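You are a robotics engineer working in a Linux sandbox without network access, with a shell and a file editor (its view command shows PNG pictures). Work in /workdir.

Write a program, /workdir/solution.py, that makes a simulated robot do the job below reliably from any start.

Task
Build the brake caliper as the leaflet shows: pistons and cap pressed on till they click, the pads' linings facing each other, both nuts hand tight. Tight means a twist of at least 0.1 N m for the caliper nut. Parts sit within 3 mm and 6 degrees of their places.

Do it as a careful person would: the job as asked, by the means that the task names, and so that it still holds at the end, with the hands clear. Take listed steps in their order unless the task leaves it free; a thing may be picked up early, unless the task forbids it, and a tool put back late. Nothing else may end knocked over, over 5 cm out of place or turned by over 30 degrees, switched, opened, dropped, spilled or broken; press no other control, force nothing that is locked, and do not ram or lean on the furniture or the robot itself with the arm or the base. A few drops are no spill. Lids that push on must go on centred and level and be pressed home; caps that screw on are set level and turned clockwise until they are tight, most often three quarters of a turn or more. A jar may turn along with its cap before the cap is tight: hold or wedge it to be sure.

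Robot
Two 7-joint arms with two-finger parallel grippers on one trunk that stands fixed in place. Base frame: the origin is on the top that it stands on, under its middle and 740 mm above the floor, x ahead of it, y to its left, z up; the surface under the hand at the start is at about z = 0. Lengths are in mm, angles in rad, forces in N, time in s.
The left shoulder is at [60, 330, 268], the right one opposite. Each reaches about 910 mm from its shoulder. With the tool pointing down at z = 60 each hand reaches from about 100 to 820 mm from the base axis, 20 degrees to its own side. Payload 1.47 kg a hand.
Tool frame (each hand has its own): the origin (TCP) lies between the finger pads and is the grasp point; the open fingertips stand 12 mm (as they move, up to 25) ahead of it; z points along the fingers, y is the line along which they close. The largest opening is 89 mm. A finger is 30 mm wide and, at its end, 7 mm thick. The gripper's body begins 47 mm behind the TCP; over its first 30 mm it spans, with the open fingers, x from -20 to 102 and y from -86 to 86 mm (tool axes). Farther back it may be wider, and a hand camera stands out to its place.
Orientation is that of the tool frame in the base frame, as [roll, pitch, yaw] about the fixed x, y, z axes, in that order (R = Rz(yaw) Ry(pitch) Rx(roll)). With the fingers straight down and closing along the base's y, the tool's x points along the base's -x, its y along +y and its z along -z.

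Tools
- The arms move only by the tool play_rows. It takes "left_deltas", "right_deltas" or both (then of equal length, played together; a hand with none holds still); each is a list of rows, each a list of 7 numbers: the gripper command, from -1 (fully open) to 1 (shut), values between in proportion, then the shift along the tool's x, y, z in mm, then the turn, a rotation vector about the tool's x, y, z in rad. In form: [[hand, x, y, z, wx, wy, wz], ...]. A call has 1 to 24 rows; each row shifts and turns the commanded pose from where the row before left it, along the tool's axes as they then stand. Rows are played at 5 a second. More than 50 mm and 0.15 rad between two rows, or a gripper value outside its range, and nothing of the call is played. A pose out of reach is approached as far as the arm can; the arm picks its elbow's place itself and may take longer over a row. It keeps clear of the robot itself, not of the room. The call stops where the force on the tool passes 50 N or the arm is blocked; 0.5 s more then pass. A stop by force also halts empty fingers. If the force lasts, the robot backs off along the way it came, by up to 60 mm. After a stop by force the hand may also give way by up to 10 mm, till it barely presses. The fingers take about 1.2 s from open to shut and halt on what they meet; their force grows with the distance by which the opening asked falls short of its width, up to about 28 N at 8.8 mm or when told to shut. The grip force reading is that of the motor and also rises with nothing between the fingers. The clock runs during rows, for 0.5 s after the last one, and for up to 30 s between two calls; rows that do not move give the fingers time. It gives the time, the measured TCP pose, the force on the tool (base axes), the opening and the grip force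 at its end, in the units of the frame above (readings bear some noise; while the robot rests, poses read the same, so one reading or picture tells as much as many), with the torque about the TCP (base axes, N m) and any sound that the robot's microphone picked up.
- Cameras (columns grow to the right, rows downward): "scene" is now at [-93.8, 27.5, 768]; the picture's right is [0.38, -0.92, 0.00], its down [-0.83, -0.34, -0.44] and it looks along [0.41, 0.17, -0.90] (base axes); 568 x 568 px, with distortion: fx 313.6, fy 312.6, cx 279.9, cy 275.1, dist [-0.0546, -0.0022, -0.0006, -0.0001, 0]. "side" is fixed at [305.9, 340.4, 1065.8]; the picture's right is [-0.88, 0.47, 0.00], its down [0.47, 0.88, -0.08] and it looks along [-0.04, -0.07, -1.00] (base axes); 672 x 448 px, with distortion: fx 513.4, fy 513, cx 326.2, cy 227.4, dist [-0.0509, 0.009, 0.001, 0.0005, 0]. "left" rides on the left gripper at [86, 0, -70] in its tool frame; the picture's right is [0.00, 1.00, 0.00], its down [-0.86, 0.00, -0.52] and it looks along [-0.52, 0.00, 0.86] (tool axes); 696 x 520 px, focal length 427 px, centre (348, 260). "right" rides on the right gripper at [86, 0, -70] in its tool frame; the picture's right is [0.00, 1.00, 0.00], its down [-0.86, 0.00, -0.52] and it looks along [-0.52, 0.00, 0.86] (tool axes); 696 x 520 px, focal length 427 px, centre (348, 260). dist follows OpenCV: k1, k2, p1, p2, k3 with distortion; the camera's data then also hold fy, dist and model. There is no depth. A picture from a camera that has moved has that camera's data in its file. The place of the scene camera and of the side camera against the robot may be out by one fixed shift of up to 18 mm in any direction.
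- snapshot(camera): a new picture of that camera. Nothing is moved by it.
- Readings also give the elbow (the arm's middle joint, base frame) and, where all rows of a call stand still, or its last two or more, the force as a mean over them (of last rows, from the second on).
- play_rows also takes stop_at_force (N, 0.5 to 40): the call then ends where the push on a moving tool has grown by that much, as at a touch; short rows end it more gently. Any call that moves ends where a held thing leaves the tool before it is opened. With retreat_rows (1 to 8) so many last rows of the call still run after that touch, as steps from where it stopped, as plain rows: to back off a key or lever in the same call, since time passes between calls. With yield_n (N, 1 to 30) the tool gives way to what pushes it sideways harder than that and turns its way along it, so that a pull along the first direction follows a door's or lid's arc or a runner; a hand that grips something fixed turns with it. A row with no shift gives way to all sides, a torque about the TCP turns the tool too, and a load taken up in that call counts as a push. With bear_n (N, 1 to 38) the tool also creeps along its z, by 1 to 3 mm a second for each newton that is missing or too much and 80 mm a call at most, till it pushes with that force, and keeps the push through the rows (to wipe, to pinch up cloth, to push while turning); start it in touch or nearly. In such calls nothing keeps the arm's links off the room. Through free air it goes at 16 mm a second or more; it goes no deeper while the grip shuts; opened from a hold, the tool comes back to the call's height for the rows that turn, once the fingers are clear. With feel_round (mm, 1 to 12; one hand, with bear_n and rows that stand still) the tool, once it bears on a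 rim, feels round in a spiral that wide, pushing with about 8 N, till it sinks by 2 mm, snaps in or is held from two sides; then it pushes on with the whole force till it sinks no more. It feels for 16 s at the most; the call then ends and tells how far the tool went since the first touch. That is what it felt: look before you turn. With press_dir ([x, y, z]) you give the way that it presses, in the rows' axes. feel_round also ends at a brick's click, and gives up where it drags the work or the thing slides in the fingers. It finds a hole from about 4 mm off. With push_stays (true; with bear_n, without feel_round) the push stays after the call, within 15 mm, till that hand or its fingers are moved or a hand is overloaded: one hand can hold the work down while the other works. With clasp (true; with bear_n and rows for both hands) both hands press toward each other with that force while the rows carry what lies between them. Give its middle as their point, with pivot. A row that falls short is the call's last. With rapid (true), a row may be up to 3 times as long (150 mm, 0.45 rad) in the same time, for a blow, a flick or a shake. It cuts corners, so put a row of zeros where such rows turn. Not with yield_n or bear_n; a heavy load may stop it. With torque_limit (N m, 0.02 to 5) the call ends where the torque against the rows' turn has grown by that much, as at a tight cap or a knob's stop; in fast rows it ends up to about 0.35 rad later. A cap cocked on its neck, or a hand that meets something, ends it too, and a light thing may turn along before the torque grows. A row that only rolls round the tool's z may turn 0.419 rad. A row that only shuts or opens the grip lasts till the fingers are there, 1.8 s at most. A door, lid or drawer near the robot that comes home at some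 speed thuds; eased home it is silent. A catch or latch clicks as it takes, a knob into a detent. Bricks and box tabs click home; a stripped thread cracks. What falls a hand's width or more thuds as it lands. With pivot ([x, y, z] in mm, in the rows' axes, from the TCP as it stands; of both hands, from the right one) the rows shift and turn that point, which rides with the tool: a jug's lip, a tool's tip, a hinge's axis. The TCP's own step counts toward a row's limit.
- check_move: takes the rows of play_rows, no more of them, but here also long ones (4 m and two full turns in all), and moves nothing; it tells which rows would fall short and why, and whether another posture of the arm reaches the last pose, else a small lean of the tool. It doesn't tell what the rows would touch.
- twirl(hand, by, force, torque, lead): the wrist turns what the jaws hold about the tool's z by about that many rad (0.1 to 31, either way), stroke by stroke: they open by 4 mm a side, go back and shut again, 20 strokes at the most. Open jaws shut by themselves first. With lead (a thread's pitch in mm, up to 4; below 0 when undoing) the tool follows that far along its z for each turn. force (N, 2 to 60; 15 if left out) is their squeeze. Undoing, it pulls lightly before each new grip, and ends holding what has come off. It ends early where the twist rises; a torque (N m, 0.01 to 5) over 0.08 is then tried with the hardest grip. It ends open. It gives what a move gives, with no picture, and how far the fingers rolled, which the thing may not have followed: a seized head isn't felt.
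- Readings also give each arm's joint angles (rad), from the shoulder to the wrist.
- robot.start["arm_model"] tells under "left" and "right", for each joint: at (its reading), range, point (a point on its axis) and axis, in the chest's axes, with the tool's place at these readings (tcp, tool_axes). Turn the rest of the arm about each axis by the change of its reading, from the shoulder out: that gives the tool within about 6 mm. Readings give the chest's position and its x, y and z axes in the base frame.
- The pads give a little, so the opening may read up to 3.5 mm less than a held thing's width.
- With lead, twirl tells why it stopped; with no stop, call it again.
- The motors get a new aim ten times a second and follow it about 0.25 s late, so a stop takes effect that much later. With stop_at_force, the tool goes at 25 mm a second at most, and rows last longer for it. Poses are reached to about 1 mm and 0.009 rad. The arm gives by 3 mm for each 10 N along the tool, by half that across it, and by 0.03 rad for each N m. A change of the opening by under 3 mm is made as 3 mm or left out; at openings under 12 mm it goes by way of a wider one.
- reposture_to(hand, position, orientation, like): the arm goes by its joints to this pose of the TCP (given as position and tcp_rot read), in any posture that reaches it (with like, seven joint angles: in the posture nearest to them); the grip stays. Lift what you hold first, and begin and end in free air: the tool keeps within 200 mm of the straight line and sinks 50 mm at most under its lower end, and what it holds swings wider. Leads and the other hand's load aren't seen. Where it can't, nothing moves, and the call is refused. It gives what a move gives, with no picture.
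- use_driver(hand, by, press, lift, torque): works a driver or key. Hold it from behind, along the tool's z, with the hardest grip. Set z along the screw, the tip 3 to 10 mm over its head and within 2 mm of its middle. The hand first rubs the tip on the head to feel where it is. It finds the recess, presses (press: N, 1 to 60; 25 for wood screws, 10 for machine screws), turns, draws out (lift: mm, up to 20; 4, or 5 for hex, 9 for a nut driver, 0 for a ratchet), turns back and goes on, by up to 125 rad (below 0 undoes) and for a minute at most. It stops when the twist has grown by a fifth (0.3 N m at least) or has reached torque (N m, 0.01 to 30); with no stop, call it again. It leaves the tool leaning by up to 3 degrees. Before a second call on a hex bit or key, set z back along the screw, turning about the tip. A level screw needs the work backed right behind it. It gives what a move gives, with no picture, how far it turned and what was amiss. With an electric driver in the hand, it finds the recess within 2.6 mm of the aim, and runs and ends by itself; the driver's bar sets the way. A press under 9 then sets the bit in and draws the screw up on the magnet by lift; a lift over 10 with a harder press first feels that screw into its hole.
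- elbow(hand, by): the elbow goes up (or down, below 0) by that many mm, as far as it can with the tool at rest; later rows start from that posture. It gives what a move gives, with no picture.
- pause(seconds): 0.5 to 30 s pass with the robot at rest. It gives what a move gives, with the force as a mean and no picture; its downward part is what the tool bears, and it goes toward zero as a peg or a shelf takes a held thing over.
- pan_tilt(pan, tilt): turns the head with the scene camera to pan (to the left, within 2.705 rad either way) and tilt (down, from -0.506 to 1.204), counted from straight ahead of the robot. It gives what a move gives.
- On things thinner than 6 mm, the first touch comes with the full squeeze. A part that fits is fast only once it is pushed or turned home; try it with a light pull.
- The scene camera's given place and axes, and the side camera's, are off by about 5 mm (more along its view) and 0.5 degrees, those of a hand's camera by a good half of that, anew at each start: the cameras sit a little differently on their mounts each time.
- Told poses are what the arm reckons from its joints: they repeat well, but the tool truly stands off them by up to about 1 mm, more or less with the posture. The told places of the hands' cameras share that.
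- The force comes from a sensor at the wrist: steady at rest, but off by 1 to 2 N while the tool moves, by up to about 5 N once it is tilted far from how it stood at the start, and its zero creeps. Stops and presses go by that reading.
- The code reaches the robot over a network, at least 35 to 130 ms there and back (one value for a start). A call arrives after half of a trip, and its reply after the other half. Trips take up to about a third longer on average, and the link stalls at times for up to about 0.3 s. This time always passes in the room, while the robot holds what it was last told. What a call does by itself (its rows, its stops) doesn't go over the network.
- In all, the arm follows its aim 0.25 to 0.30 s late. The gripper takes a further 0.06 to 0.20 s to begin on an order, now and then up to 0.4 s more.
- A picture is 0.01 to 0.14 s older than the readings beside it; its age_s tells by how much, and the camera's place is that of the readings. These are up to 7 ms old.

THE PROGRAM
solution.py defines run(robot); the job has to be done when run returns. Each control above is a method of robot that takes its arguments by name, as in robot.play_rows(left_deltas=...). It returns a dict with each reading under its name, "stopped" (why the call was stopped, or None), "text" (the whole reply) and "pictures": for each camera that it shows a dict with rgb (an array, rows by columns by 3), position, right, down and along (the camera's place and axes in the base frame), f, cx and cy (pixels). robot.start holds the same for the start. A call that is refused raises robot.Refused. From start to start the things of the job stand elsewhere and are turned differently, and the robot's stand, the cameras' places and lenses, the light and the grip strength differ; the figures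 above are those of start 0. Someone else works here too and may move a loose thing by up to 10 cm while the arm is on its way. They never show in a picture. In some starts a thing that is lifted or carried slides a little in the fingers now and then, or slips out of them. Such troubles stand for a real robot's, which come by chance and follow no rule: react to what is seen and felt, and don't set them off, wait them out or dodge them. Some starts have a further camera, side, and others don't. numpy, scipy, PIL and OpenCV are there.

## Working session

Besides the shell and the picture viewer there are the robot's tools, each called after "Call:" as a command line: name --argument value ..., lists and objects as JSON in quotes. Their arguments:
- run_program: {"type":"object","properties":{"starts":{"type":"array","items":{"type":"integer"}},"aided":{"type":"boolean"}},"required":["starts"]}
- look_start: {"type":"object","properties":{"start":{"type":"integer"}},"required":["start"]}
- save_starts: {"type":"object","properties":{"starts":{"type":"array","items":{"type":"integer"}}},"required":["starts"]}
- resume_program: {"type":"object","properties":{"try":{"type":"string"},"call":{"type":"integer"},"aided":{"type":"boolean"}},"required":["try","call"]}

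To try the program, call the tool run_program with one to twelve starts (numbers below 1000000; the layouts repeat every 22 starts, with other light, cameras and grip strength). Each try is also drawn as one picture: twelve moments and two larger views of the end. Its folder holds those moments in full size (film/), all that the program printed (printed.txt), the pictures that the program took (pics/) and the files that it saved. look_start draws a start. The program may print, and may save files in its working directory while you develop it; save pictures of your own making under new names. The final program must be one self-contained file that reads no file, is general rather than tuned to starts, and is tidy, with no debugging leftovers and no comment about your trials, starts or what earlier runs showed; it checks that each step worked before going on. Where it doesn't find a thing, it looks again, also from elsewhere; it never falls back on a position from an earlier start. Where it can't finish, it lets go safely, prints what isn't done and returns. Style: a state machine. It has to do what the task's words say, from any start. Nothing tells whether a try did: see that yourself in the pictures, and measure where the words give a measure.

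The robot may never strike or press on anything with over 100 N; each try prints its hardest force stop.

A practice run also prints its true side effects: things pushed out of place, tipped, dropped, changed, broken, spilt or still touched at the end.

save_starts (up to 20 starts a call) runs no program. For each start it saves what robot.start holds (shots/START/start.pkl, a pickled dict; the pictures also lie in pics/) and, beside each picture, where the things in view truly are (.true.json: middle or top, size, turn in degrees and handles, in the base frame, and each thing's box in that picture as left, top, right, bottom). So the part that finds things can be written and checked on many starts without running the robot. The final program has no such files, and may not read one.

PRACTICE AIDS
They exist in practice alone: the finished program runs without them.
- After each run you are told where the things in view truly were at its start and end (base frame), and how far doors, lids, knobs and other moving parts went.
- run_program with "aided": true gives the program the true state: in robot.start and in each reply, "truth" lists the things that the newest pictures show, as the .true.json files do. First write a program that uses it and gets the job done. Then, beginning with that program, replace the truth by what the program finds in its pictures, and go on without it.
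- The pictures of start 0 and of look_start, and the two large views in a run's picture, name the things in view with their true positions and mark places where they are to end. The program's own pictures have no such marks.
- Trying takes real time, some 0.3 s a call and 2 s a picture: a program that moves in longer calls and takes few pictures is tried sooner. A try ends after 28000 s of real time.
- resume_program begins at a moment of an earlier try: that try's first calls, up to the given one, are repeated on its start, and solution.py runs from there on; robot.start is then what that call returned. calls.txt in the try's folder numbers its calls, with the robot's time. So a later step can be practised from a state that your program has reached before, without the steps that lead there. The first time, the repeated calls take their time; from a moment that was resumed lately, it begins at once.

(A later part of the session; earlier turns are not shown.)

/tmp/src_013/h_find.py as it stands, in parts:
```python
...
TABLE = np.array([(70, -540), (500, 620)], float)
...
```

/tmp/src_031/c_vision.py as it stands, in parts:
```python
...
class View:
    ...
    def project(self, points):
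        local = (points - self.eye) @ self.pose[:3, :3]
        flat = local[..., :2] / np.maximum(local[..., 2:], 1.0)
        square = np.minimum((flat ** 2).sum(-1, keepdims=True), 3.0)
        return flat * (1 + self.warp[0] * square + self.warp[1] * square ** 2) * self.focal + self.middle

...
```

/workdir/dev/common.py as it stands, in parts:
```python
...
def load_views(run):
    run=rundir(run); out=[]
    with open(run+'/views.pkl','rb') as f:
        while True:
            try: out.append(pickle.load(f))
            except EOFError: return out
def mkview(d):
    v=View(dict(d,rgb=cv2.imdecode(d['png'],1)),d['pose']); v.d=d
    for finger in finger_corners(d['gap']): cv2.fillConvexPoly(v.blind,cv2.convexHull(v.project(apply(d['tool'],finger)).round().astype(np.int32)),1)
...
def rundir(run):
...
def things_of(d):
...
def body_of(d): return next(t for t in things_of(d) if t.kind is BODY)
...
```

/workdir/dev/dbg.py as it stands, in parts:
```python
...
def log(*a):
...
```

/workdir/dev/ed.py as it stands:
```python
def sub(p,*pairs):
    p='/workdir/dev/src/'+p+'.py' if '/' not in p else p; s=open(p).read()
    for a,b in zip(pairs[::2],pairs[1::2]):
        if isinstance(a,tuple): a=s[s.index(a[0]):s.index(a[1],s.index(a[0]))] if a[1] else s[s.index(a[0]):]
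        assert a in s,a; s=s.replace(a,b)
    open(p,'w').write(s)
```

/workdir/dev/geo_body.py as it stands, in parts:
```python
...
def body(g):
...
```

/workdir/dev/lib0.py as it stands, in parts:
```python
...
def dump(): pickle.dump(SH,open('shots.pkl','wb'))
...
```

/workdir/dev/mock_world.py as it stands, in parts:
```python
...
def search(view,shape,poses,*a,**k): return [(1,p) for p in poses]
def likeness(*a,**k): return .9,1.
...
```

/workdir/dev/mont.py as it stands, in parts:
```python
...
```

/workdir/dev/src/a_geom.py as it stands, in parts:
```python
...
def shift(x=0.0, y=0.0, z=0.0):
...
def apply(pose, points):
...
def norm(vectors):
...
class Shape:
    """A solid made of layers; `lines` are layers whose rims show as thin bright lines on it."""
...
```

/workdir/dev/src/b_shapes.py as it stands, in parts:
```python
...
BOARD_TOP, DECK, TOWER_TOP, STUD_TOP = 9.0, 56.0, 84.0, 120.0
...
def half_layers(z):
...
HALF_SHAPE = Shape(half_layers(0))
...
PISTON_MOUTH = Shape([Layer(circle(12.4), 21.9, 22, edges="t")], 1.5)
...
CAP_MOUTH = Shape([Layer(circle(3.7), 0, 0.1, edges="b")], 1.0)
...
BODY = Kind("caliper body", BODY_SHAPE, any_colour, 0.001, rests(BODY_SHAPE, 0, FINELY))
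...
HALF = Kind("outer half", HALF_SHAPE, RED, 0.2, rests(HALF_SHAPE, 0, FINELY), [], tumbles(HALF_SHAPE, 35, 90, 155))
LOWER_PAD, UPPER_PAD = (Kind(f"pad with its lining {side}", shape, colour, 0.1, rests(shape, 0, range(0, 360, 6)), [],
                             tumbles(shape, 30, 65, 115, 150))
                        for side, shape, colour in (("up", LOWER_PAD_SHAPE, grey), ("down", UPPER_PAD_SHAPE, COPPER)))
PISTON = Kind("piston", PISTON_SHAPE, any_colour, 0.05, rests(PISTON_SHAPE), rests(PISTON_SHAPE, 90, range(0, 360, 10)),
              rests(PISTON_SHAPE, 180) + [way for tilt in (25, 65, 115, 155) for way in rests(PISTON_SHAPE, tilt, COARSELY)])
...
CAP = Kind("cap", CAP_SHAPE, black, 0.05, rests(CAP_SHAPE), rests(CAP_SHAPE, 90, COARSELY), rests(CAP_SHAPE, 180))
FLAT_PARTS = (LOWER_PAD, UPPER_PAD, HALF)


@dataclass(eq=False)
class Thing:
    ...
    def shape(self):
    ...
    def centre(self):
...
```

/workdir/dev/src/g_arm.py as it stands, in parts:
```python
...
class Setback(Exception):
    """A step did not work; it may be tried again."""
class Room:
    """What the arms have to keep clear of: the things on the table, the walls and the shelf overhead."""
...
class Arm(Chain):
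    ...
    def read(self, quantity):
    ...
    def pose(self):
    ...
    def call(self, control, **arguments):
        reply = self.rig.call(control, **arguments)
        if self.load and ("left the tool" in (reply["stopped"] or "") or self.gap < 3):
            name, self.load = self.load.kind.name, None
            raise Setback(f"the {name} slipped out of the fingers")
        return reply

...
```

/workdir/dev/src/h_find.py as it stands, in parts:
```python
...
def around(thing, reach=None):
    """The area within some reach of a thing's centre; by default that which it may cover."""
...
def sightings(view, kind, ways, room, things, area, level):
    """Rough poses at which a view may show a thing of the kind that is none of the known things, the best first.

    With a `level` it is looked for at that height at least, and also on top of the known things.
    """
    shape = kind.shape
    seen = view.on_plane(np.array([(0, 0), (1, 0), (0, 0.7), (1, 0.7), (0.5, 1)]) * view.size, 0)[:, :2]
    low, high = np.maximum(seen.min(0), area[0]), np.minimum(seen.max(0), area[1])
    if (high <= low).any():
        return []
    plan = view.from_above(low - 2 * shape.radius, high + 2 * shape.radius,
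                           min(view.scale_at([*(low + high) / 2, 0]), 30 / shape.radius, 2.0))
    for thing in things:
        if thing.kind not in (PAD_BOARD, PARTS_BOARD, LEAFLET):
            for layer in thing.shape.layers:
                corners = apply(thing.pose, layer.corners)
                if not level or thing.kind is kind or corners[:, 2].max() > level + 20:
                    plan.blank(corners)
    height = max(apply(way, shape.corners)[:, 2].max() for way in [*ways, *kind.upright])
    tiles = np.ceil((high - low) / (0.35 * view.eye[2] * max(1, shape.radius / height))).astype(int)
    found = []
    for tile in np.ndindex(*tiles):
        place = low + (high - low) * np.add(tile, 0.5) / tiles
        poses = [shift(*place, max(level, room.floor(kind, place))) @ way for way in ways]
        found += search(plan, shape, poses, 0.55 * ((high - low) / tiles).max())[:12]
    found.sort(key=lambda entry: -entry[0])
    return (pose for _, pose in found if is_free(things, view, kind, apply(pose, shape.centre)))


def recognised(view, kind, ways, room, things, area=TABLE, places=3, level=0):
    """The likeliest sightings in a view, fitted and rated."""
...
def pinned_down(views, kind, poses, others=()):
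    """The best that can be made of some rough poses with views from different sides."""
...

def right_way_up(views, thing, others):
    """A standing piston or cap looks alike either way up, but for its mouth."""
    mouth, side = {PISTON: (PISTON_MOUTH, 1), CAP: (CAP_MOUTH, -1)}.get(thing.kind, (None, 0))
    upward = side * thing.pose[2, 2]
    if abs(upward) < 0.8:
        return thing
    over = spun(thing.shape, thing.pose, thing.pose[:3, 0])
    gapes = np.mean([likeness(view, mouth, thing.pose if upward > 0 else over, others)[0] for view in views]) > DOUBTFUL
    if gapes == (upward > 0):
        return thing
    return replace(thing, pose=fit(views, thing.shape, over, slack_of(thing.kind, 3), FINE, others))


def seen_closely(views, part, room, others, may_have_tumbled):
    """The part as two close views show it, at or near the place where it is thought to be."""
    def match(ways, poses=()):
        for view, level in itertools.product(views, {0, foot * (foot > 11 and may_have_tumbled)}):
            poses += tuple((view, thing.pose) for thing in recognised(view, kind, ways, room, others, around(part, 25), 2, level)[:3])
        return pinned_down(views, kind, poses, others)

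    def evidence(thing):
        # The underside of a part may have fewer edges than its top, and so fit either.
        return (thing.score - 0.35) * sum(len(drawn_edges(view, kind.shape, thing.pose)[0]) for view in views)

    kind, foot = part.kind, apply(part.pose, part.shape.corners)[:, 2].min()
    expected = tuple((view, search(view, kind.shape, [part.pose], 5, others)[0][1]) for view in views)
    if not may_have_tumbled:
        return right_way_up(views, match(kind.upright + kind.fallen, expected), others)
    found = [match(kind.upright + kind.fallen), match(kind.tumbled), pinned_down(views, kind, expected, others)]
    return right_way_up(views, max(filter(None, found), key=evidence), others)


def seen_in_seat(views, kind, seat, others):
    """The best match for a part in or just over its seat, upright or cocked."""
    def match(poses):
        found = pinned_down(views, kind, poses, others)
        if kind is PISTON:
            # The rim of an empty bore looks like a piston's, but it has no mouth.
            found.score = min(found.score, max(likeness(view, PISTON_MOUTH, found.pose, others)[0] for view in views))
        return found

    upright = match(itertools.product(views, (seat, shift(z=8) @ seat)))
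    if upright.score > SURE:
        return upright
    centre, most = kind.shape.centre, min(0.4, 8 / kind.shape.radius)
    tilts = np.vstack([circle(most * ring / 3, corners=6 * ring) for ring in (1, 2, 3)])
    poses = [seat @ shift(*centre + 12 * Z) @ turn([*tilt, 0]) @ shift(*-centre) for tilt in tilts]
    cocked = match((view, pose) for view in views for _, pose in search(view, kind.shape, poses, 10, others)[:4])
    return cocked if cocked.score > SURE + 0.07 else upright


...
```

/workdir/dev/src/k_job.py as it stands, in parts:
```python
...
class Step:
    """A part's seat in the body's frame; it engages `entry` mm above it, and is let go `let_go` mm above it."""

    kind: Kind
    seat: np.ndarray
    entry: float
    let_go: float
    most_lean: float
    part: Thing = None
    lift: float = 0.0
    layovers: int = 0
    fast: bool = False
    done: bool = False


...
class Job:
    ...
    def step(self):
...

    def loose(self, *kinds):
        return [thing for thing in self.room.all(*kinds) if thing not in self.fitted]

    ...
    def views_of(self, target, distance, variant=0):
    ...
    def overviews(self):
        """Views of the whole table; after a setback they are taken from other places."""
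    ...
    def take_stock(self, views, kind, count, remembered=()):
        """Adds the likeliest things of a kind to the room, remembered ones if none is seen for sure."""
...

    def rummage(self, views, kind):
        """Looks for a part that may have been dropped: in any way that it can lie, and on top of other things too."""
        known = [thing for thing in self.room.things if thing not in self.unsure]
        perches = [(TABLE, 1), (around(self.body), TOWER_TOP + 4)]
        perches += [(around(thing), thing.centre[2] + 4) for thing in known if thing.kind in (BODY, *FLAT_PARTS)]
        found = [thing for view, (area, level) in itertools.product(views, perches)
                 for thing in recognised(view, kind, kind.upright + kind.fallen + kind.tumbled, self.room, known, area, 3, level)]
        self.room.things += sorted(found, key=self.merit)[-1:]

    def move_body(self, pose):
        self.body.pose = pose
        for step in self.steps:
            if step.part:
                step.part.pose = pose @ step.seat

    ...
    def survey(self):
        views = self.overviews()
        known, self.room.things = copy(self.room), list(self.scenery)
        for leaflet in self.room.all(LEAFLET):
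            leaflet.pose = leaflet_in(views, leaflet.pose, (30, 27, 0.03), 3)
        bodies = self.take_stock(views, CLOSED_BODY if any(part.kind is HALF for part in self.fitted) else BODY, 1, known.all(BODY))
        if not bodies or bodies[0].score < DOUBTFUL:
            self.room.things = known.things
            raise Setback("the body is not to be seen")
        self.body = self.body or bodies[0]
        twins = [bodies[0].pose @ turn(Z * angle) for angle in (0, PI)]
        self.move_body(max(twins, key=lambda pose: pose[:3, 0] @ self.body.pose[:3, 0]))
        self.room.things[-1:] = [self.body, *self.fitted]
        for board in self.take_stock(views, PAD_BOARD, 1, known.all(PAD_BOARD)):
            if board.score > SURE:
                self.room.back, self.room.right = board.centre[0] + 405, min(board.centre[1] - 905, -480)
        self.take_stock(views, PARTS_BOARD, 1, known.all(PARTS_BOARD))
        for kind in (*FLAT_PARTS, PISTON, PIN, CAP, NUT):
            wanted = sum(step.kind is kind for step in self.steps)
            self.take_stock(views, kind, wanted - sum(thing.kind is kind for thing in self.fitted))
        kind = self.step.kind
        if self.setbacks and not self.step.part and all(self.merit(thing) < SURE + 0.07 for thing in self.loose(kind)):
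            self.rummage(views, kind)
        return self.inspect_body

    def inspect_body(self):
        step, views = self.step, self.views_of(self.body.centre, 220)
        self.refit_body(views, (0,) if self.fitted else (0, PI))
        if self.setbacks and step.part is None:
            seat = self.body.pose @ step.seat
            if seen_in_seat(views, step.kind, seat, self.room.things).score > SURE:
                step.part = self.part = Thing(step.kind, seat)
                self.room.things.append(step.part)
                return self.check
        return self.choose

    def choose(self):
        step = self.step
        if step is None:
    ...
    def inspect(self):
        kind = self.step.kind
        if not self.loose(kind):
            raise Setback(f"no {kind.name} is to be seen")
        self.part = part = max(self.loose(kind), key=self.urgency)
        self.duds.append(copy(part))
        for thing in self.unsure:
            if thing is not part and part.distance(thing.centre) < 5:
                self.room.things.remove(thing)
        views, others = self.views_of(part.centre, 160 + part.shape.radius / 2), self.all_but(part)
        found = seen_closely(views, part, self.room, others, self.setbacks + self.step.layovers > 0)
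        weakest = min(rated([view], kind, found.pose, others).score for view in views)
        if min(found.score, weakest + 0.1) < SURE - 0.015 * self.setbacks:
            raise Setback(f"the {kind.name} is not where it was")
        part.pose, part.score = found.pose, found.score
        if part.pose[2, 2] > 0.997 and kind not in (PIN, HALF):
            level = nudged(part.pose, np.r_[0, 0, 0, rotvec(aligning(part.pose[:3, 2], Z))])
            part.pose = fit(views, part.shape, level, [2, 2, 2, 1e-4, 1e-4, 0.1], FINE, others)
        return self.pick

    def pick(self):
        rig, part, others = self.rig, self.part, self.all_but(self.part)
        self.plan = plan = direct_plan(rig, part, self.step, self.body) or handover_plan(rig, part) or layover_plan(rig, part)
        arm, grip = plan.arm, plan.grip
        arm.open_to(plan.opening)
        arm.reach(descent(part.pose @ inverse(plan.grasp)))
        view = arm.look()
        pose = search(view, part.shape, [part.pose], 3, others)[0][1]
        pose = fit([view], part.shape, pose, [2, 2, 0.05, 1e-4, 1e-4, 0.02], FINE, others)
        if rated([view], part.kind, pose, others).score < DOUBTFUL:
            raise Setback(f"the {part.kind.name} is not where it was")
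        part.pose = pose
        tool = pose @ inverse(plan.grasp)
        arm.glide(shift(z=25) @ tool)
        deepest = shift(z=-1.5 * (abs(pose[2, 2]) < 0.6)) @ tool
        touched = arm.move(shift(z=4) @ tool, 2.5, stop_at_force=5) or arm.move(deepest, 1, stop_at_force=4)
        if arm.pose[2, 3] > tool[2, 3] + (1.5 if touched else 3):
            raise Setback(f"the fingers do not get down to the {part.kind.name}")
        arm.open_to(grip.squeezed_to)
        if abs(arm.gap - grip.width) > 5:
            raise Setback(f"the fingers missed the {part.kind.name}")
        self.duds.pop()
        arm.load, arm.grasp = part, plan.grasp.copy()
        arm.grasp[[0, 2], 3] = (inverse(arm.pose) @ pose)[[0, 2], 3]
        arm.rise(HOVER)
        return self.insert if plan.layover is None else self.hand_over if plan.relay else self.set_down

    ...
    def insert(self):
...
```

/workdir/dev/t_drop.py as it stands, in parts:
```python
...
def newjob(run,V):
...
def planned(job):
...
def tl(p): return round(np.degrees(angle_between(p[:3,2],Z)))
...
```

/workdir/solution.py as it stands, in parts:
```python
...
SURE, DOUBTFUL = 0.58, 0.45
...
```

```bash
cd /workdir/dev; cat > /tmp/u6.py <<'EOF'
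import sys; sys.path.insert(0,'/workdir/dev')
from common import *
import re
M=Shape(half_layers(0)[1:]); N=Shape(half_layers(0)[3:],1); out=[]
for d in sorted(glob.glob('/workdir/runs/029*')+glob.glob('/workdir/runs/03[012]*')):
    V=load_views(d); L=open(d+'/log.txt').read()
    for m in re.finditer(r'(\d+) == inspect (uter half) cpu\d+ \[(.*?)\] tilt (\S+)',L):
        i=max(k for k,x in enumerate(V) if x['t']<=int(m[1])+.6)
        t=next(t for t in things_of(V[i+1]) if t.kind is HALF)
        out.append([np.mean([likeness(mkview(V[j]),S,t.pose)[0] for j in (i-1,i)]) for S in (M,N)])
print(np.sort(out,0).T)
V=load_views((31,304)); vs=[mkview(V[i]) for i in (54,62)]; r=Room(); r.things=[]
for ways in (HALF.upright,HALF.tumbled):
    t=pinned_down(vs,HALF,[(v,x.pose) for v in vs for x in recognised(v,HALF,ways,r,[],np.array([(339,-133),(389,-83)]),2)[:3]])
    print(t.centre,t.pose[2,2],t.score,[[round(likeness(v,S,t.pose)[0],2) for v in vs] for S in (M,N)])
EOF
python3 /tmp/u6.py; tail -n 3 /tmp/d1.txt
```

```text
[[0.32 0.33 0.34 0.36 0.37 0.37 0.37 0.37 0.37 0.38 0.38 0.39 0.39 0.4  0.42 0.42 0.43 0.43 0.44 0.44 0.44 0.44 0.44 0.44 0.45 0.45 0.45 0.45 0.46 0.46 0.47 0.47 0.47 0.47 0.47 0.48 0.48]
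 [0.53 0.56 0.57 0.59 0.6  0.61 0.61 0.62 0.62 0.63 0.63 0.65 0.67 0.67 0.68 0.68 0.68 0.7  0.7  0.71 0.71 0.72 0.72 0.73 0.73 0.74 0.74 0.74 0.75 0.75 0.75 0.76 0.76 0.76 0.77 0.78 0.78]]
[ 362.71 -104.66   27.6 ] 0.9884785822451245 0.4058709768381503 [[0.11, 0.1], [0.08, 0.08]]
[ 364.59 -103.24   14.55] -0.9856356077583334 0.5348946410772156 [[0.1, 0.18], [0.25, 0.09]]
356 ing up [265.0, 183.0, 23.0] 0: off 1 0.86 | insp 0.6 tilt 0 0.87 | right w37 lean0 direct 0s
356 r half [247.0, -398.0, 30.0] 8: off 4 0.65 | insp 0.6 tilt 8 0.74 | right w56 lean8 direct 0s
355 pin [188.0, 112.0, 10.0] 108: (82 1.14) rummage 136s 0.60 off 82 1.14 
```

```bash
cd /workdir/dev; python3 - <<'EOF'
from ed import sub
sub('h_find',('def right_way_up','def seen_in_seat('),'''def seen_closely(views, part, room, others, may_have_tumbled):
    """The part as two close views show it, at or near the place where it is thought to be."""
    def matches(ways):
        return [(view, thing.pose) for view, level in itertools.product(views, {0, foot * (foot > 11 and may_have_tumbled)})
                for thing in recognised(view, kind, ways, room, others, around(part, 25), 2, level)[:3]]

    def merit(thing):
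        mark, side = MARKS.get(kind, (None, 0))
        if side * thing.pose[2, 2] < 0.7:
            return thing.score
        return thing.score + (0.3 if np.mean([likeness(view, mark, thing.pose, others)[0] for view in views]) > 0.4 else -0.1)

    kind, foot = part.kind, apply(part.pose, part.shape.corners)[:, 2].min()
    poses = [(view, search(view, kind.shape, [part.pose], 5, others)[0][1]) for view in views]
    poses += matches(kind.upright + kind.fallen) + (matches(kind.tumbled) if may_have_tumbled else [])
    return max((pinned_down(views, kind, [pose], others) for pose in poses), key=merit)


''')
sub('b_shapes','''FLAT_PARTS = (LOWER_PAD, UPPER_PAD, HALF)
''','''FLAT_PARTS = (LOWER_PAD, UPPER_PAD, HALF)
# These parts have much the same outline either way up; a mark on their top (1) or bottom (-1) tells which it is.
MARKS = {PISTON: (PISTON_MOUTH, 1), CAP: (CAP_MOUTH, -1), HALF: (Shape(HALF_SHAPE.layers[-2:], 1.0), 1)}
''')
EOF
sleep 120; tail -n 4 /tmp/d1.txt; pgrep -f t_drop
```

```text
356 ing up [265.0, 183.0, 23.0] 0: off 1 0.86 | insp 0.6 tilt 0 0.87 | right w37 lean0 direct 0s
356 r half [247.0, -398.0, 30.0] 8: off 4 0.65 | insp 0.6 tilt 8 0.74 | right w56 lean8 direct 0s
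355 pin [188.0, 112.0, 10.0] 108: (82 1.14) rummage 136s 0.60 off 82 1.14 
356 piston [265.0, 78.0, 38.0] 0: (113 0.96) rummage 152s 0.95 off 1 0.95 | insp 0.4 tilt 0 0.91 | right w32 lean0 direct 5s
11610
11612
11613
```

```bash
cd /workdir/dev; pkill -f t_drop; cat > t_drop2.py <<'EOF'
from t_drop import *
def two(a):
    run,ids,nstep,truth=a; run=rundir(run); V=load_views(run); job=newjob(run,V); job.move_body(body_of(V[ids[0]]).pose)
    for s in job.steps[:nstep]: s.part=Thing(s.kind,job.body.pose@s.seat,1); s.done=True
    job.overviews=lambda:[mkview(V[i]) for i in ids]; job.setbacks=1; t=time.time()
    import cProfile,pstats; pr=cProfile.Profile(); pr.enable(); job.survey(); pr.disable()
    print(run[-3:],f'{time.time()-t:.0f}s',[(x.centre.round().tolist(),tl(x.pose),round(x.score,2)) for x in job.loose(job.step.kind)],truth,flush=True)
    if nstep==4: pstats.Stats(pr).sort_stats('cumtime').print_stats(12)
    job.part=max(job.loose(job.step.kind),key=job.urgency); job.room.things=[x for x in job.room.things if x is job.part or x not in job.unsure]
    print(run[-3:],planned(job),flush=True)
    pickle.dump([(x.kind.name,x.pose) for x in job.room.things],open(f'/tmp/room{run[-3:]}.pkl','wb'))
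if __name__=='__main__': Pool(2).map(two,[((31,309),range(44,48),4,(430,528,35)),((31,304),range(53,57),6,(364,-108,17)),((31,348),range(47,51),5,(263,88,11))],1)
EOF
(python3 t_drop2.py > /tmp/d2.txt 2>&1; echo done >> /tmp/d2.txt) & 
for i in $(seq 57); do sleep 10; grep -q done /tmp/d2.txt && break; done; cut -c1-170 /tmp/d2.txt
```

```text
(no output)
```

```bash
uptime; ps aux --sort=-%cpu | head -5 | cut -c1-150; cd /workdir/dev; cat > /tmp/u7.py <<'EOF'
import sys; sys.path.insert(0,'/workdir/dev')
from t_drop import *
V=load_views((31,309)); v=mkview(V[46]); r=Room(); r.things=things_of(V[46])[1:]
import cProfile,pstats; pr=cProfile.Profile(); pr.enable()
f=recognised(v,LOWER_PAD,LOWER_PAD.tumbled[::12],r,r.things,TABLE,3,1); pr.disable()
pstats.Stats(pr).sort_stats('tottime').print_stats(8)
EOF
python3 /tmp/u7.py | cut -c1-150
```

```text
 13:25:16 up 14:00,  0 users,  load average: 2.02, 2.05, 2.03
USER       PID %CPU %MEM    VSZ   RSS TTY      STAT START   TIME COMMAND
root     10193  0.7  0.0      0     0 ?        I    12:03   0:34 [kdamond.0]
         1381566 function calls in 10.514 seconds

   Ordered by: internal time
   List reduced from 239 to 8 due to restriction <8>

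   ncalls  tottime  percall  cumtime  percall filename:lineno(function)
      816    2.891    0.004    2.891    0.004 {matchTemplate}
    47468    0.900    0.000    2.134    0.000 /workdir/dev/src/a_geom.py:115(across)
      924    0.780    0.001    1.027    0.001 /workdir/dev/src/a_geom.py:182(hides)
    47468    0.755    0.000    2.899    0.000 /workdir/dev/src/a_geom.py:121(distance)
    28693    0.400    0.000    0.400    0.000 {method 'reduce' of 'numpy.ufunc' objects}
    53323    0.335    0.000    0.720    0.000 /workdir/dev/src/a_geom.py:54(norm)
      816    0.331    0.000    0.331    0.000 {warpAffine}
```

```bash
cd /workdir/dev; pkill -f t_drop2; python3 - <<'EOF'
from ed import sub
sub('k_job',('    def rummage(','    def move_body'),'''    def rummage(self, part):
        """Looks round the place where a part was last held: for any way that it can lie, and on top of other things too."""
        kind, views = part.kind, self.views_of(part.centre * [1, 1, 0], 300)
        known = [thing for thing in self.room.things if thing not in self.unsure]
        tops = [(thing, thing.centre[2] + 4) for thing in known if thing.kind in (BODY, HALF) or thing in self.loose(*FLAT_PARTS)]
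        perches = [(around(thing), top) for thing, top in [*tops, (self.body, TOWER_TOP + 2)] if norm((thing.centre - part.centre)[:2]) < 170]
        found = [thing for view, (area, level) in itertools.product(views, [(around(part, 150), 1), *perches])
                 for thing in recognised(view, kind, kind.upright + kind.fallen + kind.tumbled, self.room, known, area, 3, level)]
        self.room.things += sorted(found, key=self.merit)[-1:]

''',
('        kind = self.step.kind\n        if self.setbacks and not self.step.part','        return self.inspect_body'),'',
'''                return self.check
        return self.choose
''','''                return self.check
            if step.handled and sum(self.merit(thing) > SURE + 0.07 for thing in self.loose(step.kind)) < self.wanted(step.kind):
                self.rummage(step.handled)
        return self.choose
''',
('            wanted = sum(step.kind is kind','        return self.inspect_body'),'''            self.take_stock(views, kind, self.wanted(kind))
''',
'''    def loose(self''','''    def wanted(self, kind):
        return sum(step.kind is kind and not step.part for step in self.steps)

    def loose(self''',
'''    part: Thing = None
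    lift''','''    handled: Thing = None
    part: Thing = None
    lift''',
'self.setbacks + self.step.layovers > 0)','self.step.handled is not None or self.setbacks > 1)',
'''        self.duds.pop()
''','''        self.duds.pop()
        self.step.handled = part
''')
sub('g_arm','''            name, self.load = self.load.kind.name, None
            raise Setback(f"the {name} slipped out of the fingers")''','''            part, self.load = self.load, None
            part.pose = self.pose @ self.grasp
            raise Setback(f"the {part.kind.name} slipped out of the fingers")''')
sub('h_find','max(1, shape.radius / height)','max(1.5 if level else 1, shape.radius / height)')
sub('/workdir/dev/t_drop2.py','job.survey(); pr.disable()','''job.survey(); job.views_of=lambda c,d:sorted(job.overviews(),key=lambda v:norm(v.project(c)-v.middle))[:2]; t=time.time(); job.rummage(Thing(job.step.kind,shift(*truth)@shift(-40,-50))); pr.disable()''',"    if nstep==4: pstats.Stats(pr).sort_stats('cumtime').print_stats(12)\n",'')
EOF
(python3 t_drop2.py > /tmp/d2.txt 2>&1; echo done >> /tmp/d2.txt) & 
for i in $(seq 57); do sleep 10; grep -q done /tmp/d2.txt && break; done; cut -c1-170 /tmp/d2.txt
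```

```text
304 19s [([362.0, -103.0, 31.0], 3, 0.42), ([363.0, -106.0, 22.0], 175, 0.56)] (364, -108, 17)
304 right w56 lean8 handover 6s
309 33s [([274.0, 390.0, 22.0], 8, 0.44), ([274.0, 391.0, 22.0], 179, 0.96)] (430, 528, 35)
309 left w37 lean31 handover 5s
348 130s [([262.0, 87.0, 4.0], 12, 0.87), ([233.0, 60.0, 47.0], 65, 0.82)] (263, 88, 11)
348 NOWAY 3s
done
```

```bash
cd /workdir; ls; ls dev dev/src; wc -l dev/src/*; cat dev/build.sh; nproc
```

```text
dev
pics
runs
shots
solution.py
start0
v
dev:
armover.py
ba.py
build.sh
carve.py
common.py
dbg.py
ed.py
exp_drop.py
exp_margin.py
exp_refuse.py
exp_survey.py
geo_body.py
geo_fing.py
geo_pad.py
geo_parts.py
joint.py
lg.sh
lib0.py
m14.pkl
mock.py
mock_world.py
mont.py
setup_mock.py
solution_029.py
solution_031.py
src
t.py
t_drop.py
t_drop2.py
t_survey.py
tnear.py
tr.sh

dev/src:
a_geom.py
b_shapes.py
c_vision.py
e_kin.py
f_camera.py
g_arm.py
h_find.py
j_plan.py
k_job.py
  196 dev/src/a_geom.py
  167 dev/src/b_shapes.py
  186 dev/src/c_vision.py
  151 dev/src/e_kin.py
   57 dev/src/f_camera.py
  356 dev/src/g_arm.py
  204 dev/src/h_find.py
  275 dev/src/j_plan.py
  413 dev/src/k_job.py
 2005 total
#!/bin/bash
# build.sh [extra files...] : solution.py = src + extras
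cd /workdir; cat dev/src/*.py "$@" > solution.py; python3 -c "import ast;ast.parse(open('solution.py').read())"; wc -l solution.py
2
```

```bash
cd /workdir/dev; cat src/a_geom.py src/b_shapes.py
```

```text
import itertools
from copy import copy
from dataclasses import dataclass, field, replace

import cv2
import numpy as np
from scipy.spatial import ConvexHull
from scipy.spatial.transform import Rotation

# --------------------------------------------------------------------------- geometry

X, Y, Z = np.eye(3)
PI = np.pi


def frame(rotation=None, position=(0, 0, 0)):
    pose = np.eye(4)
    if rotation is not None:
        pose[:3, :3] = rotation
    pose[:3, 3] = position
    return pose


def shift(x=0.0, y=0.0, z=0.0):
    return frame(position=(x, y, z))


def turn(vector):
    return frame(cv2.Rodrigues(np.asarray(vector, float))[0])


def rotvec(pose):
    return Rotation.from_matrix(pose[..., :3, :3]).as_rotvec()


def inverse(pose):
    return frame(pose[:3, :3].T, -pose[:3, :3].T @ pose[:3, 3])


def apply(pose, points):
    return np.asarray(points, float) @ pose[:3, :3].T + pose[:3, 3]


def nudged(pose, step):
    """The pose shifted by step[:3] and turned about its origin by step[3:], in its parent's axes."""
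    return frame(turn(step[3:])[:3, :3] @ pose[:3, :3], pose[:3, 3] + step[:3])


def difference(pose, reference):
    """The step that nudges the reference onto the pose."""
    return np.r_[pose[:3, 3] - reference[:3, 3], rotvec(pose[:3, :3] @ reference[:3, :3].T)]


def norm(vectors):
    return np.sqrt(np.einsum("...i,...i", vectors, vectors))


def unit(vectors):
    vectors = np.asarray(vectors, float)
    return vectors / np.maximum(norm(vectors), 1e-9)[..., None]


def angle_between(a, b):
    return float(np.arctan2(norm(np.cross(a, b)), np.dot(a, b)))


def aligning(a, b):
    """The smallest turn that takes direction a to direction b."""
    axis = np.cross(a, b)
    if norm(axis) < 1e-9:
        axis = np.cross(a, X if abs(a[0]) < 0.9 else Y)
    return turn(unit(axis) * angle_between(a, b))


def heading(vector):
    return float(np.arctan2(vector[1], vector[0]))


def circle(radius, centre=(0, 0), corners=48):
    angles = np.arange(corners) * 2 * PI / corners
    return np.c_[np.cos(angles), np.sin(angles)] * radius + centre


def hull(*point_sets):
    points = np.vstack(point_sets).astype(float)
    return points[ConvexHull(points).vertices]


def rectangle(x0, x1, y0, y1, rounding=0.0):
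    corners = itertools.product((x0 + rounding, x1 - rounding), (y0 + rounding, y1 - rounding))
    return hull(*[circle(rounding, corner, 24) for corner in corners])


class Layer:
    """A convex outline with round holes, drawn out from z0 to z1.

    `edges` names what shows in a picture: t(op rim), b(ottom rim), s(ides).
    """

    CELL = 0.25
    BORDER = 12.0

    def __init__(self, outline, z0, z1, holes=(), edges="tbs"):
        self.outline, self.z0, self.z1, self.holes, self.edges = outline, z0, z1, holes, edges
        self.corners = np.vstack([np.c_[outline, np.full(len(outline), z)] for z in (z0, z1)])
        self.cell = max(self.CELL, np.ptp(outline, axis=0).max() / 600)
        self.corner = outline.min(0) - self.BORDER
        columns, rows = np.ceil((outline.max(0) + self.BORDER - self.corner) / self.cell).astype(int)
        mask = np.zeros((rows, columns), np.uint8)
        for contour, value in [(outline, 1)] + [(hole, 0) for hole in holes]:
            cv2.fillPoly(mask, [np.round((contour - self.corner) / self.cell * 16).astype(np.int32)], value, shift=4)
        outside, inside = (cv2.distanceTransform(m, cv2.DIST_L2, 5) for m in (1 - mask, mask))
        self.map = (outside - inside) * self.cell

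    def across(self, points):
        cells = (points[..., :2] - self.corner) / self.cell
        kept = np.clip(cells, 0, np.array(self.map.shape[::-1]) - 1)
        index = (kept + 0.5).astype(int)
        return self.map[index[..., 1], index[..., 0]] + norm(cells - kept) * self.cell

    def distance(self, points):
        across = self.across(points)
        along = np.maximum(self.z0 - points[..., 2], points[..., 2] - self.z1)
        return np.where((across > 0) & (along > 0), np.hypot(across, along), np.maximum(across, along))

    def edge_samples(self, spacing):
        """Rows of point, tangent and the normals of the two faces that meet there."""
        rows = []
        for contour in [self.outline] + [hole[::-1] for hole in self.holes]:
            sides = np.roll(contour, -1, 0) - contour
            tangents = np.c_[unit(sides), np.zeros(len(sides))]
            normals = np.cross(tangents, Z)
            ends = np.cumsum(norm(sides))
            count = max(16, int(ends[-1] / spacing))
            for at in (np.arange(count) + 0.5) * ends[-1] / count:
                i = np.searchsorted(ends, at)
                point = contour[i] + sides[i] - tangents[i, :2] * (ends[i] - at)
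                for letter, z, face in (("t", self.z1, Z), ("b", self.z0, -Z)):
                    if letter in self.edges:
                        rows.append([[*point, z], tangents[i], normals[i], face])
            if contour is self.outline and "s" in self.edges:
                count = int((self.z1 - self.z0) / spacing)
                for i, k in itertools.product(range(len(contour)), range(count)):
                    z = self.z0 + (k + 0.5) * (self.z1 - self.z0) / count
                    rows.append([[*contour[i], z], Z, normals[i], normals[i - 1]])
        return np.array(rows).reshape(-1, 4, 3)


class Shape:
    """A solid made of layers; `lines` are layers whose rims show as thin bright lines on it."""

    RAY_STEPS = np.array([0.8, 1.5, 2.5, 4, 6, 8.5, 11.5, 15, 19, 24, 30, 37, 45, 55, 70])

    def __init__(self, layers, spacing=2.0, lines=()):
        self.layers = layers
        corners = np.vstack([layer.corners for layer in layers])
        self.corners = corners[ConvexHull(corners).vertices]
        self.centre = (corners.min(0) + corners.max(0)) / 2
        self.radius = norm(corners - self.centre).max()
        self.cell = max(0.3, self.radius / 170)
        self.grid_corner = corners.min(0) - self.cell
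        xs, ys, zs = (np.arange(low, high + 2 * self.cell, self.cell) for low, high in zip(self.grid_corner, corners.max(0)))
        self.solid = np.zeros((len(xs), len(ys), len(zs)), bool)
        for layer in layers:
            inside = layer.across(np.dstack(np.meshgrid(xs, ys, indexing="ij"))) < -0.8 * self.cell
            self.solid[:, :, (zs > layer.z0 + 0.6 * self.cell) & (zs < layer.z1 - 0.6 * self.cell)] |= inside[..., None]
        samples = [layer.edge_samples(spacing) for layer in [*layers, *lines]]
        self.is_line = np.concatenate([np.full(len(rows), i >= len(layers)) for i, rows in enumerate(samples)])
        self.points, self.tangents, self.face_a, self.face_b = np.vstack(samples).transpose(1, 0, 2)
        self.is_crease = (self.face_a * self.face_b).sum(1) < 0.7
        beside = 0.7 * (self.face_a - self.face_b)
        protrudes = np.minimum(*(self.distance(self.points + k * beside) for k in (1, -1))) > -0.5
        self.keep(self.is_line | ~self.is_crease | protrudes)

    def keep(self, chosen):
        for name in ("points", "tangents", "face_a", "face_b", "is_line", "is_crease"):
            setattr(self, name, getattr(self, name)[chosen])

    def distance(self, points):
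        return np.min([layer.distance(points) for layer in self.layers], axis=0)

    def hides(self, points, eye):
        """Which points lie behind the solid as seen from the eye (all in its own frame)."""
        along = points[:, None] + unit(eye - points)[:, None] * self.RAY_STEPS[:, None]
        cells = np.clip((along - self.grid_corner) / self.cell + 0.5, 0, np.array(self.solid.shape) - 1).astype(int)
        return self.solid[cells[..., 0], cells[..., 1], cells[..., 2]].any(1)

    def visible(self, eye, outline_only=False):
        """Indices of the edge samples that show from the eye."""
        sight = eye - self.points
        front_a, front_b = (sight * self.face_a).sum(1) > 0, (sight * self.face_b).sum(1) > 0
        shown = front_a != front_b
        if not outline_only:
            shown |= self.is_crease & front_a
        index = np.flatnonzero(shown)
        return index[~self.hides((self.points + 0.15 * (self.face_a + self.face_b))[index], eye)]


# --------------------------------------------------------------------------- what the things look like

SIDES = (1, -1)
BOARD_TOP, DECK, TOWER_TOP, STUD_TOP = 9.0, 56.0, 84.0, 120.0
BORES = [(18.5 * side, -6.0) for side in SIDES]
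PIN_HOLES = [(26.0 * side, 20.5) for side in SIDES]
STUDS = [(57.0 * side, 0.0) for side in SIDES]
EARS = [(26.0 * side, 18.5) for side in SIDES]
CASTING = hull(rectangle(-40, 40, -28, 28), *[circle(16, stud) for stud in STUDS])


def body_shape():
    deck = hull(rectangle(-40, 40, -28, 28), rectangle(-42.5, 42.5, -26.7, 26.7))
    layers = [Layer(rectangle(-85, 85, -55, 55), 0, 13, edges="t"), Layer(CASTING, 27.5, DECK - 5, edges="b"),
              Layer(deck, DECK - 5, DECK, [circle(3.7, hole) for hole in PIN_HOLES], "t")]
    for side, stud in zip(SIDES, STUDS):
        tower = hull(circle(16, stud), [(42.5 * side, 26.7), (42.5 * side, -26.7)])
        layers += [Layer(tower, DECK - 5, TOWER_TOP, edges="t"),
                   Layer(circle(3.8, stud), TOWER_TOP, STUD_TOP - 1, edges="s"),
                   Layer(circle(3.0, stud), STUD_TOP - 1, STUD_TOP, edges="t")]
    return Shape(layers, 2.0, [Layer(circle(17, bore), DECK, DECK, edges="t") for bore in BORES])


def half_layers(z):
    return [Layer(CASTING, z, z + 22, [circle(4.5, stud) for stud in STUDS], "tb"),
            *[Layer(circle(13.3, (19.2 * side, 0)), z + 22, z + 24.5, edges="t") for side in SIDES],
            Layer(circle(5, corners=6), z + 22, z + 27, edges="t"), Layer(circle(2.5), z + 27, z + 36, edges="ts")]


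def pad_shape(plate, lining):
    return Shape([Layer(rectangle(-38, 38, -25.9, 11.1, 4.2), *plate, edges="tb"),
                  *[Layer(rectangle(*sorted((1.05 * side, 35.4 * side)), -23.9, 8.7, 1.2), *lining, edges="tb") for side in SIDES],
                  *[Layer(hull(circle(7.85, ear), circle(7.85, (ear[0], 8))), *plate, [circle(4.3, ear)], "tb") for ear in EARS]], 1.5)


BODY_SHAPE = body_shape()
HALF_SHAPE = Shape(half_layers(0))
CLOSED_BODY_SHAPE = Shape(BODY_SHAPE.layers + half_layers(TOWER_TOP))
LOWER_PAD_SHAPE, UPPER_PAD_SHAPE = pad_shape((0, 4), (4, 8.7)), pad_shape((5, 9), (0, 5))
PISTON_SHAPE = Shape([Layer(circle(15), 0, 1, edges=""), Layer(circle(16), 1, 4, edges="bs"),
                      Layer(circle(16), 4, 21.4, [circle(12.4)], "s"), Layer(circle(15.6), 21.4, 22, [circle(12.4)], "t")], 1.5)
PISTON_MOUTH = Shape([Layer(circle(12.4), 21.9, 22, edges="t")], 1.5)
PIN_SHAPE = Shape([Layer(circle(1.95), 0, 1.5, edges="b"), Layer(circle(3.4), 1.5, 43.5),
                   Layer(circle(1.95), 43.5, 45, edges="t")], 1.2)
NUT_SHAPE = Shape([Layer(circle(8.5), 0, 1.2, [circle(4.3)], "tb"),
                   Layer(circle(7.5, corners=6), 1.2, 12, [circle(4.3)], "ts")], 1.0)
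CAP_SHAPE = Shape([Layer(circle(6), 0, 11.5), Layer(circle(5), 11.5, 13, edges="t")], 1.0)
CAP_MOUTH = Shape([Layer(circle(3.7), 0, 0.1, edges="b")], 1.0)

SOCKETS = [(45, -50), (85, -50)]
PAD_BOARD_SHAPE = Shape([Layer(rectangle(-115, 115, -90, 90), 0, BOARD_TOP, edges="t"),
                         *[Layer(rectangle(x - 3, x + 3, 18, 62), 8, 16.5, edges="") for x in (-70, -40, 40, 70)],
                         *[Layer(circle(20.5, (x, -50)), 8, 12, [circle(17, (x, -50))], "") for x in (-75, -12)],
                         *[Layer(circle(9, at), 8, 23, [circle(4, at)], "t") for at in SOCKETS]], 4.0)
PARTS_BOARD_SHAPE = Shape([Layer(rectangle(-95, 95, -90, 90), 0, BOARD_TOP, edges="t"),
                           *[Layer(rectangle(x - 4, x + 4, 15, 65), 8, 18, edges="t") for x in (-30, 30)],
                           *[Layer(circle(3.3, (x, -50)), 8, 16, edges="") for x in (-55, 0, 55)]], 4.0)
LEAFLET_SHAPE = Shape([Layer(hull([(75, 0), (73, 0), (-75, 262), (-77, 261)]), -210, 210),
                       Layer(hull([(70, 0), (-118, 0), (-76, 252)]), -205, 205, edges="")], 10.0)


def resting(shape, pose):
    """The pose shifted till the shape stands on the plane z = 0 with its centre over the origin."""
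    return shift(*-apply(pose, shape.centre)[:2], -apply(pose, shape.corners)[:, 2].min()) @ pose


def rests(shape, tilt=0, headings=(0,), spins=(0,)):
    """Ways to lie on the table with the given tilt of the shape's z; the angles are in degrees."""
    return [resting(shape, turn(Z * a) @ turn(Y * b) @ turn(Z * c))
            for a, b, c in np.radians(list(itertools.product(headings, [tilt], spins)))]


def tinted(lowest_hue, highest_hue, saturation):
    """A test for colours between red (hue 0) and yellow (hue 1)."""
    def test(colours, _):
        red, green, blue = np.moveaxis(colours, -1, 0)
        hue = (green - blue) / np.maximum(red - blue, 1)
        return (hue > lowest_hue) & (hue < highest_hue) & (red - blue > saturation * red + 3)
    return test


def black(colours, surroundings):
    return colours.max(-1) < 0.7 * np.percentile(surroundings.max(-1), 70)


def grey(colours, _):
    return ~ORANGE(colours, None)


def standing_out(colours, surroundings):
    unlike = norm(np.log(colours + 15)[:, None] - np.log(surroundings + 15))
    return (np.percentile(unlike, 20, axis=1) > 0.15) & ~ORANGE(colours, None)


def brass(colours, surroundings):
    return standing_out(colours, surroundings) & tinted(0.4, 1.0, 0.3)(colours, None)


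def any_colour(colours, _):
    return np.ones(len(colours), bool)


@dataclass(eq=False)
class Kind:
    """A sort of thing. It mostly lies in the ways `upright` and `fallen`, after a drop also in the `tumbled` ones.

    `wobble` tells how far it may tilt from them.
    """

    name: str
    shape: Shape
    colour: callable
    wobble: float
    upright: list
    fallen: list = field(default_factory=list)
    tumbled: list = field(default_factory=list)


def tumbles(shape, *tilts):
    """Ways for a flat shape to lie upside down or to lean on something."""
    headings = range(0, 360, 10)
    return rests(shape, 180, headings) + [way for tilt in tilts for way in rests(shape, tilt, headings, (0, 90, 180, 270))]


RED, ORANGE, COPPER = tinted(-0.4, 0.2, 0.2), tinted(0.12, 0.5, 0.6), tinted(0.1, 0.7, 0.42)
FINELY, COARSELY = range(0, 180, 5), range(0, 360, 20)
LEAFLET = Kind("leaflet", LEAFLET_SHAPE, any_colour, 0.001, rests(LEAFLET_SHAPE, 90, [90], [90]))
PAD_BOARD = Kind("pad board", PAD_BOARD_SHAPE, any_colour, 0.001, rests(PAD_BOARD_SHAPE, 0, FINELY))
PARTS_BOARD = Kind("parts board", PARTS_BOARD_SHAPE, any_colour, 0.001, rests(PARTS_BOARD_SHAPE, 0, FINELY))
BODY = Kind("caliper body", BODY_SHAPE, any_colour, 0.001, rests(BODY_SHAPE, 0, FINELY))
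CLOSED_BODY = replace(BODY, shape=CLOSED_BODY_SHAPE)
HALF = Kind("outer half", HALF_SHAPE, RED, 0.2, rests(HALF_SHAPE, 0, FINELY), [], tumbles(HALF_SHAPE, 35, 90, 155))
LOWER_PAD, UPPER_PAD = (Kind(f"pad with its lining {side}", shape, colour, 0.1, rests(shape, 0, range(0, 360, 6)), [],
                             tumbles(shape, 30, 65, 115, 150))
                        for side, shape, colour in (("up", LOWER_PAD_SHAPE, grey), ("down", UPPER_PAD_SHAPE, COPPER)))
PISTON = Kind("piston", PISTON_SHAPE, any_colour, 0.05, rests(PISTON_SHAPE), rests(PISTON_SHAPE, 90, range(0, 360, 10)),
              rests(PISTON_SHAPE, 180) + [way for tilt in (25, 65, 115, 155) for way in rests(PISTON_SHAPE, tilt, COARSELY)])
PIN = Kind("pin", PIN_SHAPE, brass, 0.05, rests(PIN_SHAPE), rests(PIN_SHAPE, 90, FINELY), rests(PIN_SHAPE, 70, range(0, 360, 5)))
NUT = Kind("nut", NUT_SHAPE, standing_out, 0.15, rests(NUT_SHAPE, 0, range(0, 60, 15)),
           rests(NUT_SHAPE, 37, COARSELY, (0, 30)) + rests(NUT_SHAPE, 98, COARSELY, (0, 30)), rests(NUT_SHAPE, 180, range(0, 60, 15)))
CAP = Kind("cap", CAP_SHAPE, black, 0.05, rests(CAP_SHAPE), rests(CAP_SHAPE, 90, COARSELY), rests(CAP_SHAPE, 180))
FLAT_PARTS = (LOWER_PAD, UPPER_PAD, HALF)
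# These parts have much the same outline either way up; a mark on their top (1) or bottom (-1) tells which it is.
MARKS = {PISTON: (PISTON_MOUTH, 1), CAP: (CAP_MOUTH, -1), HALF: (Shape(HALF_SHAPE.layers[-2:], 1.0), 1)}


@dataclass(eq=False)
class Thing:
    kind: Kind
    pose: np.ndarray
    score: float = 0.0

    @property
    def shape(self):
        return self.kind.shape

    @property
    def centre(self):
        return apply(self.pose, self.shape.centre)

    def distance(self, points):
        return self.shape.distance(apply(inverse(self.pose), points))

    def hides(self, points, eye):
        return self.shape.hides(*(apply(inverse(self.pose), p) for p in (points, eye)))
```

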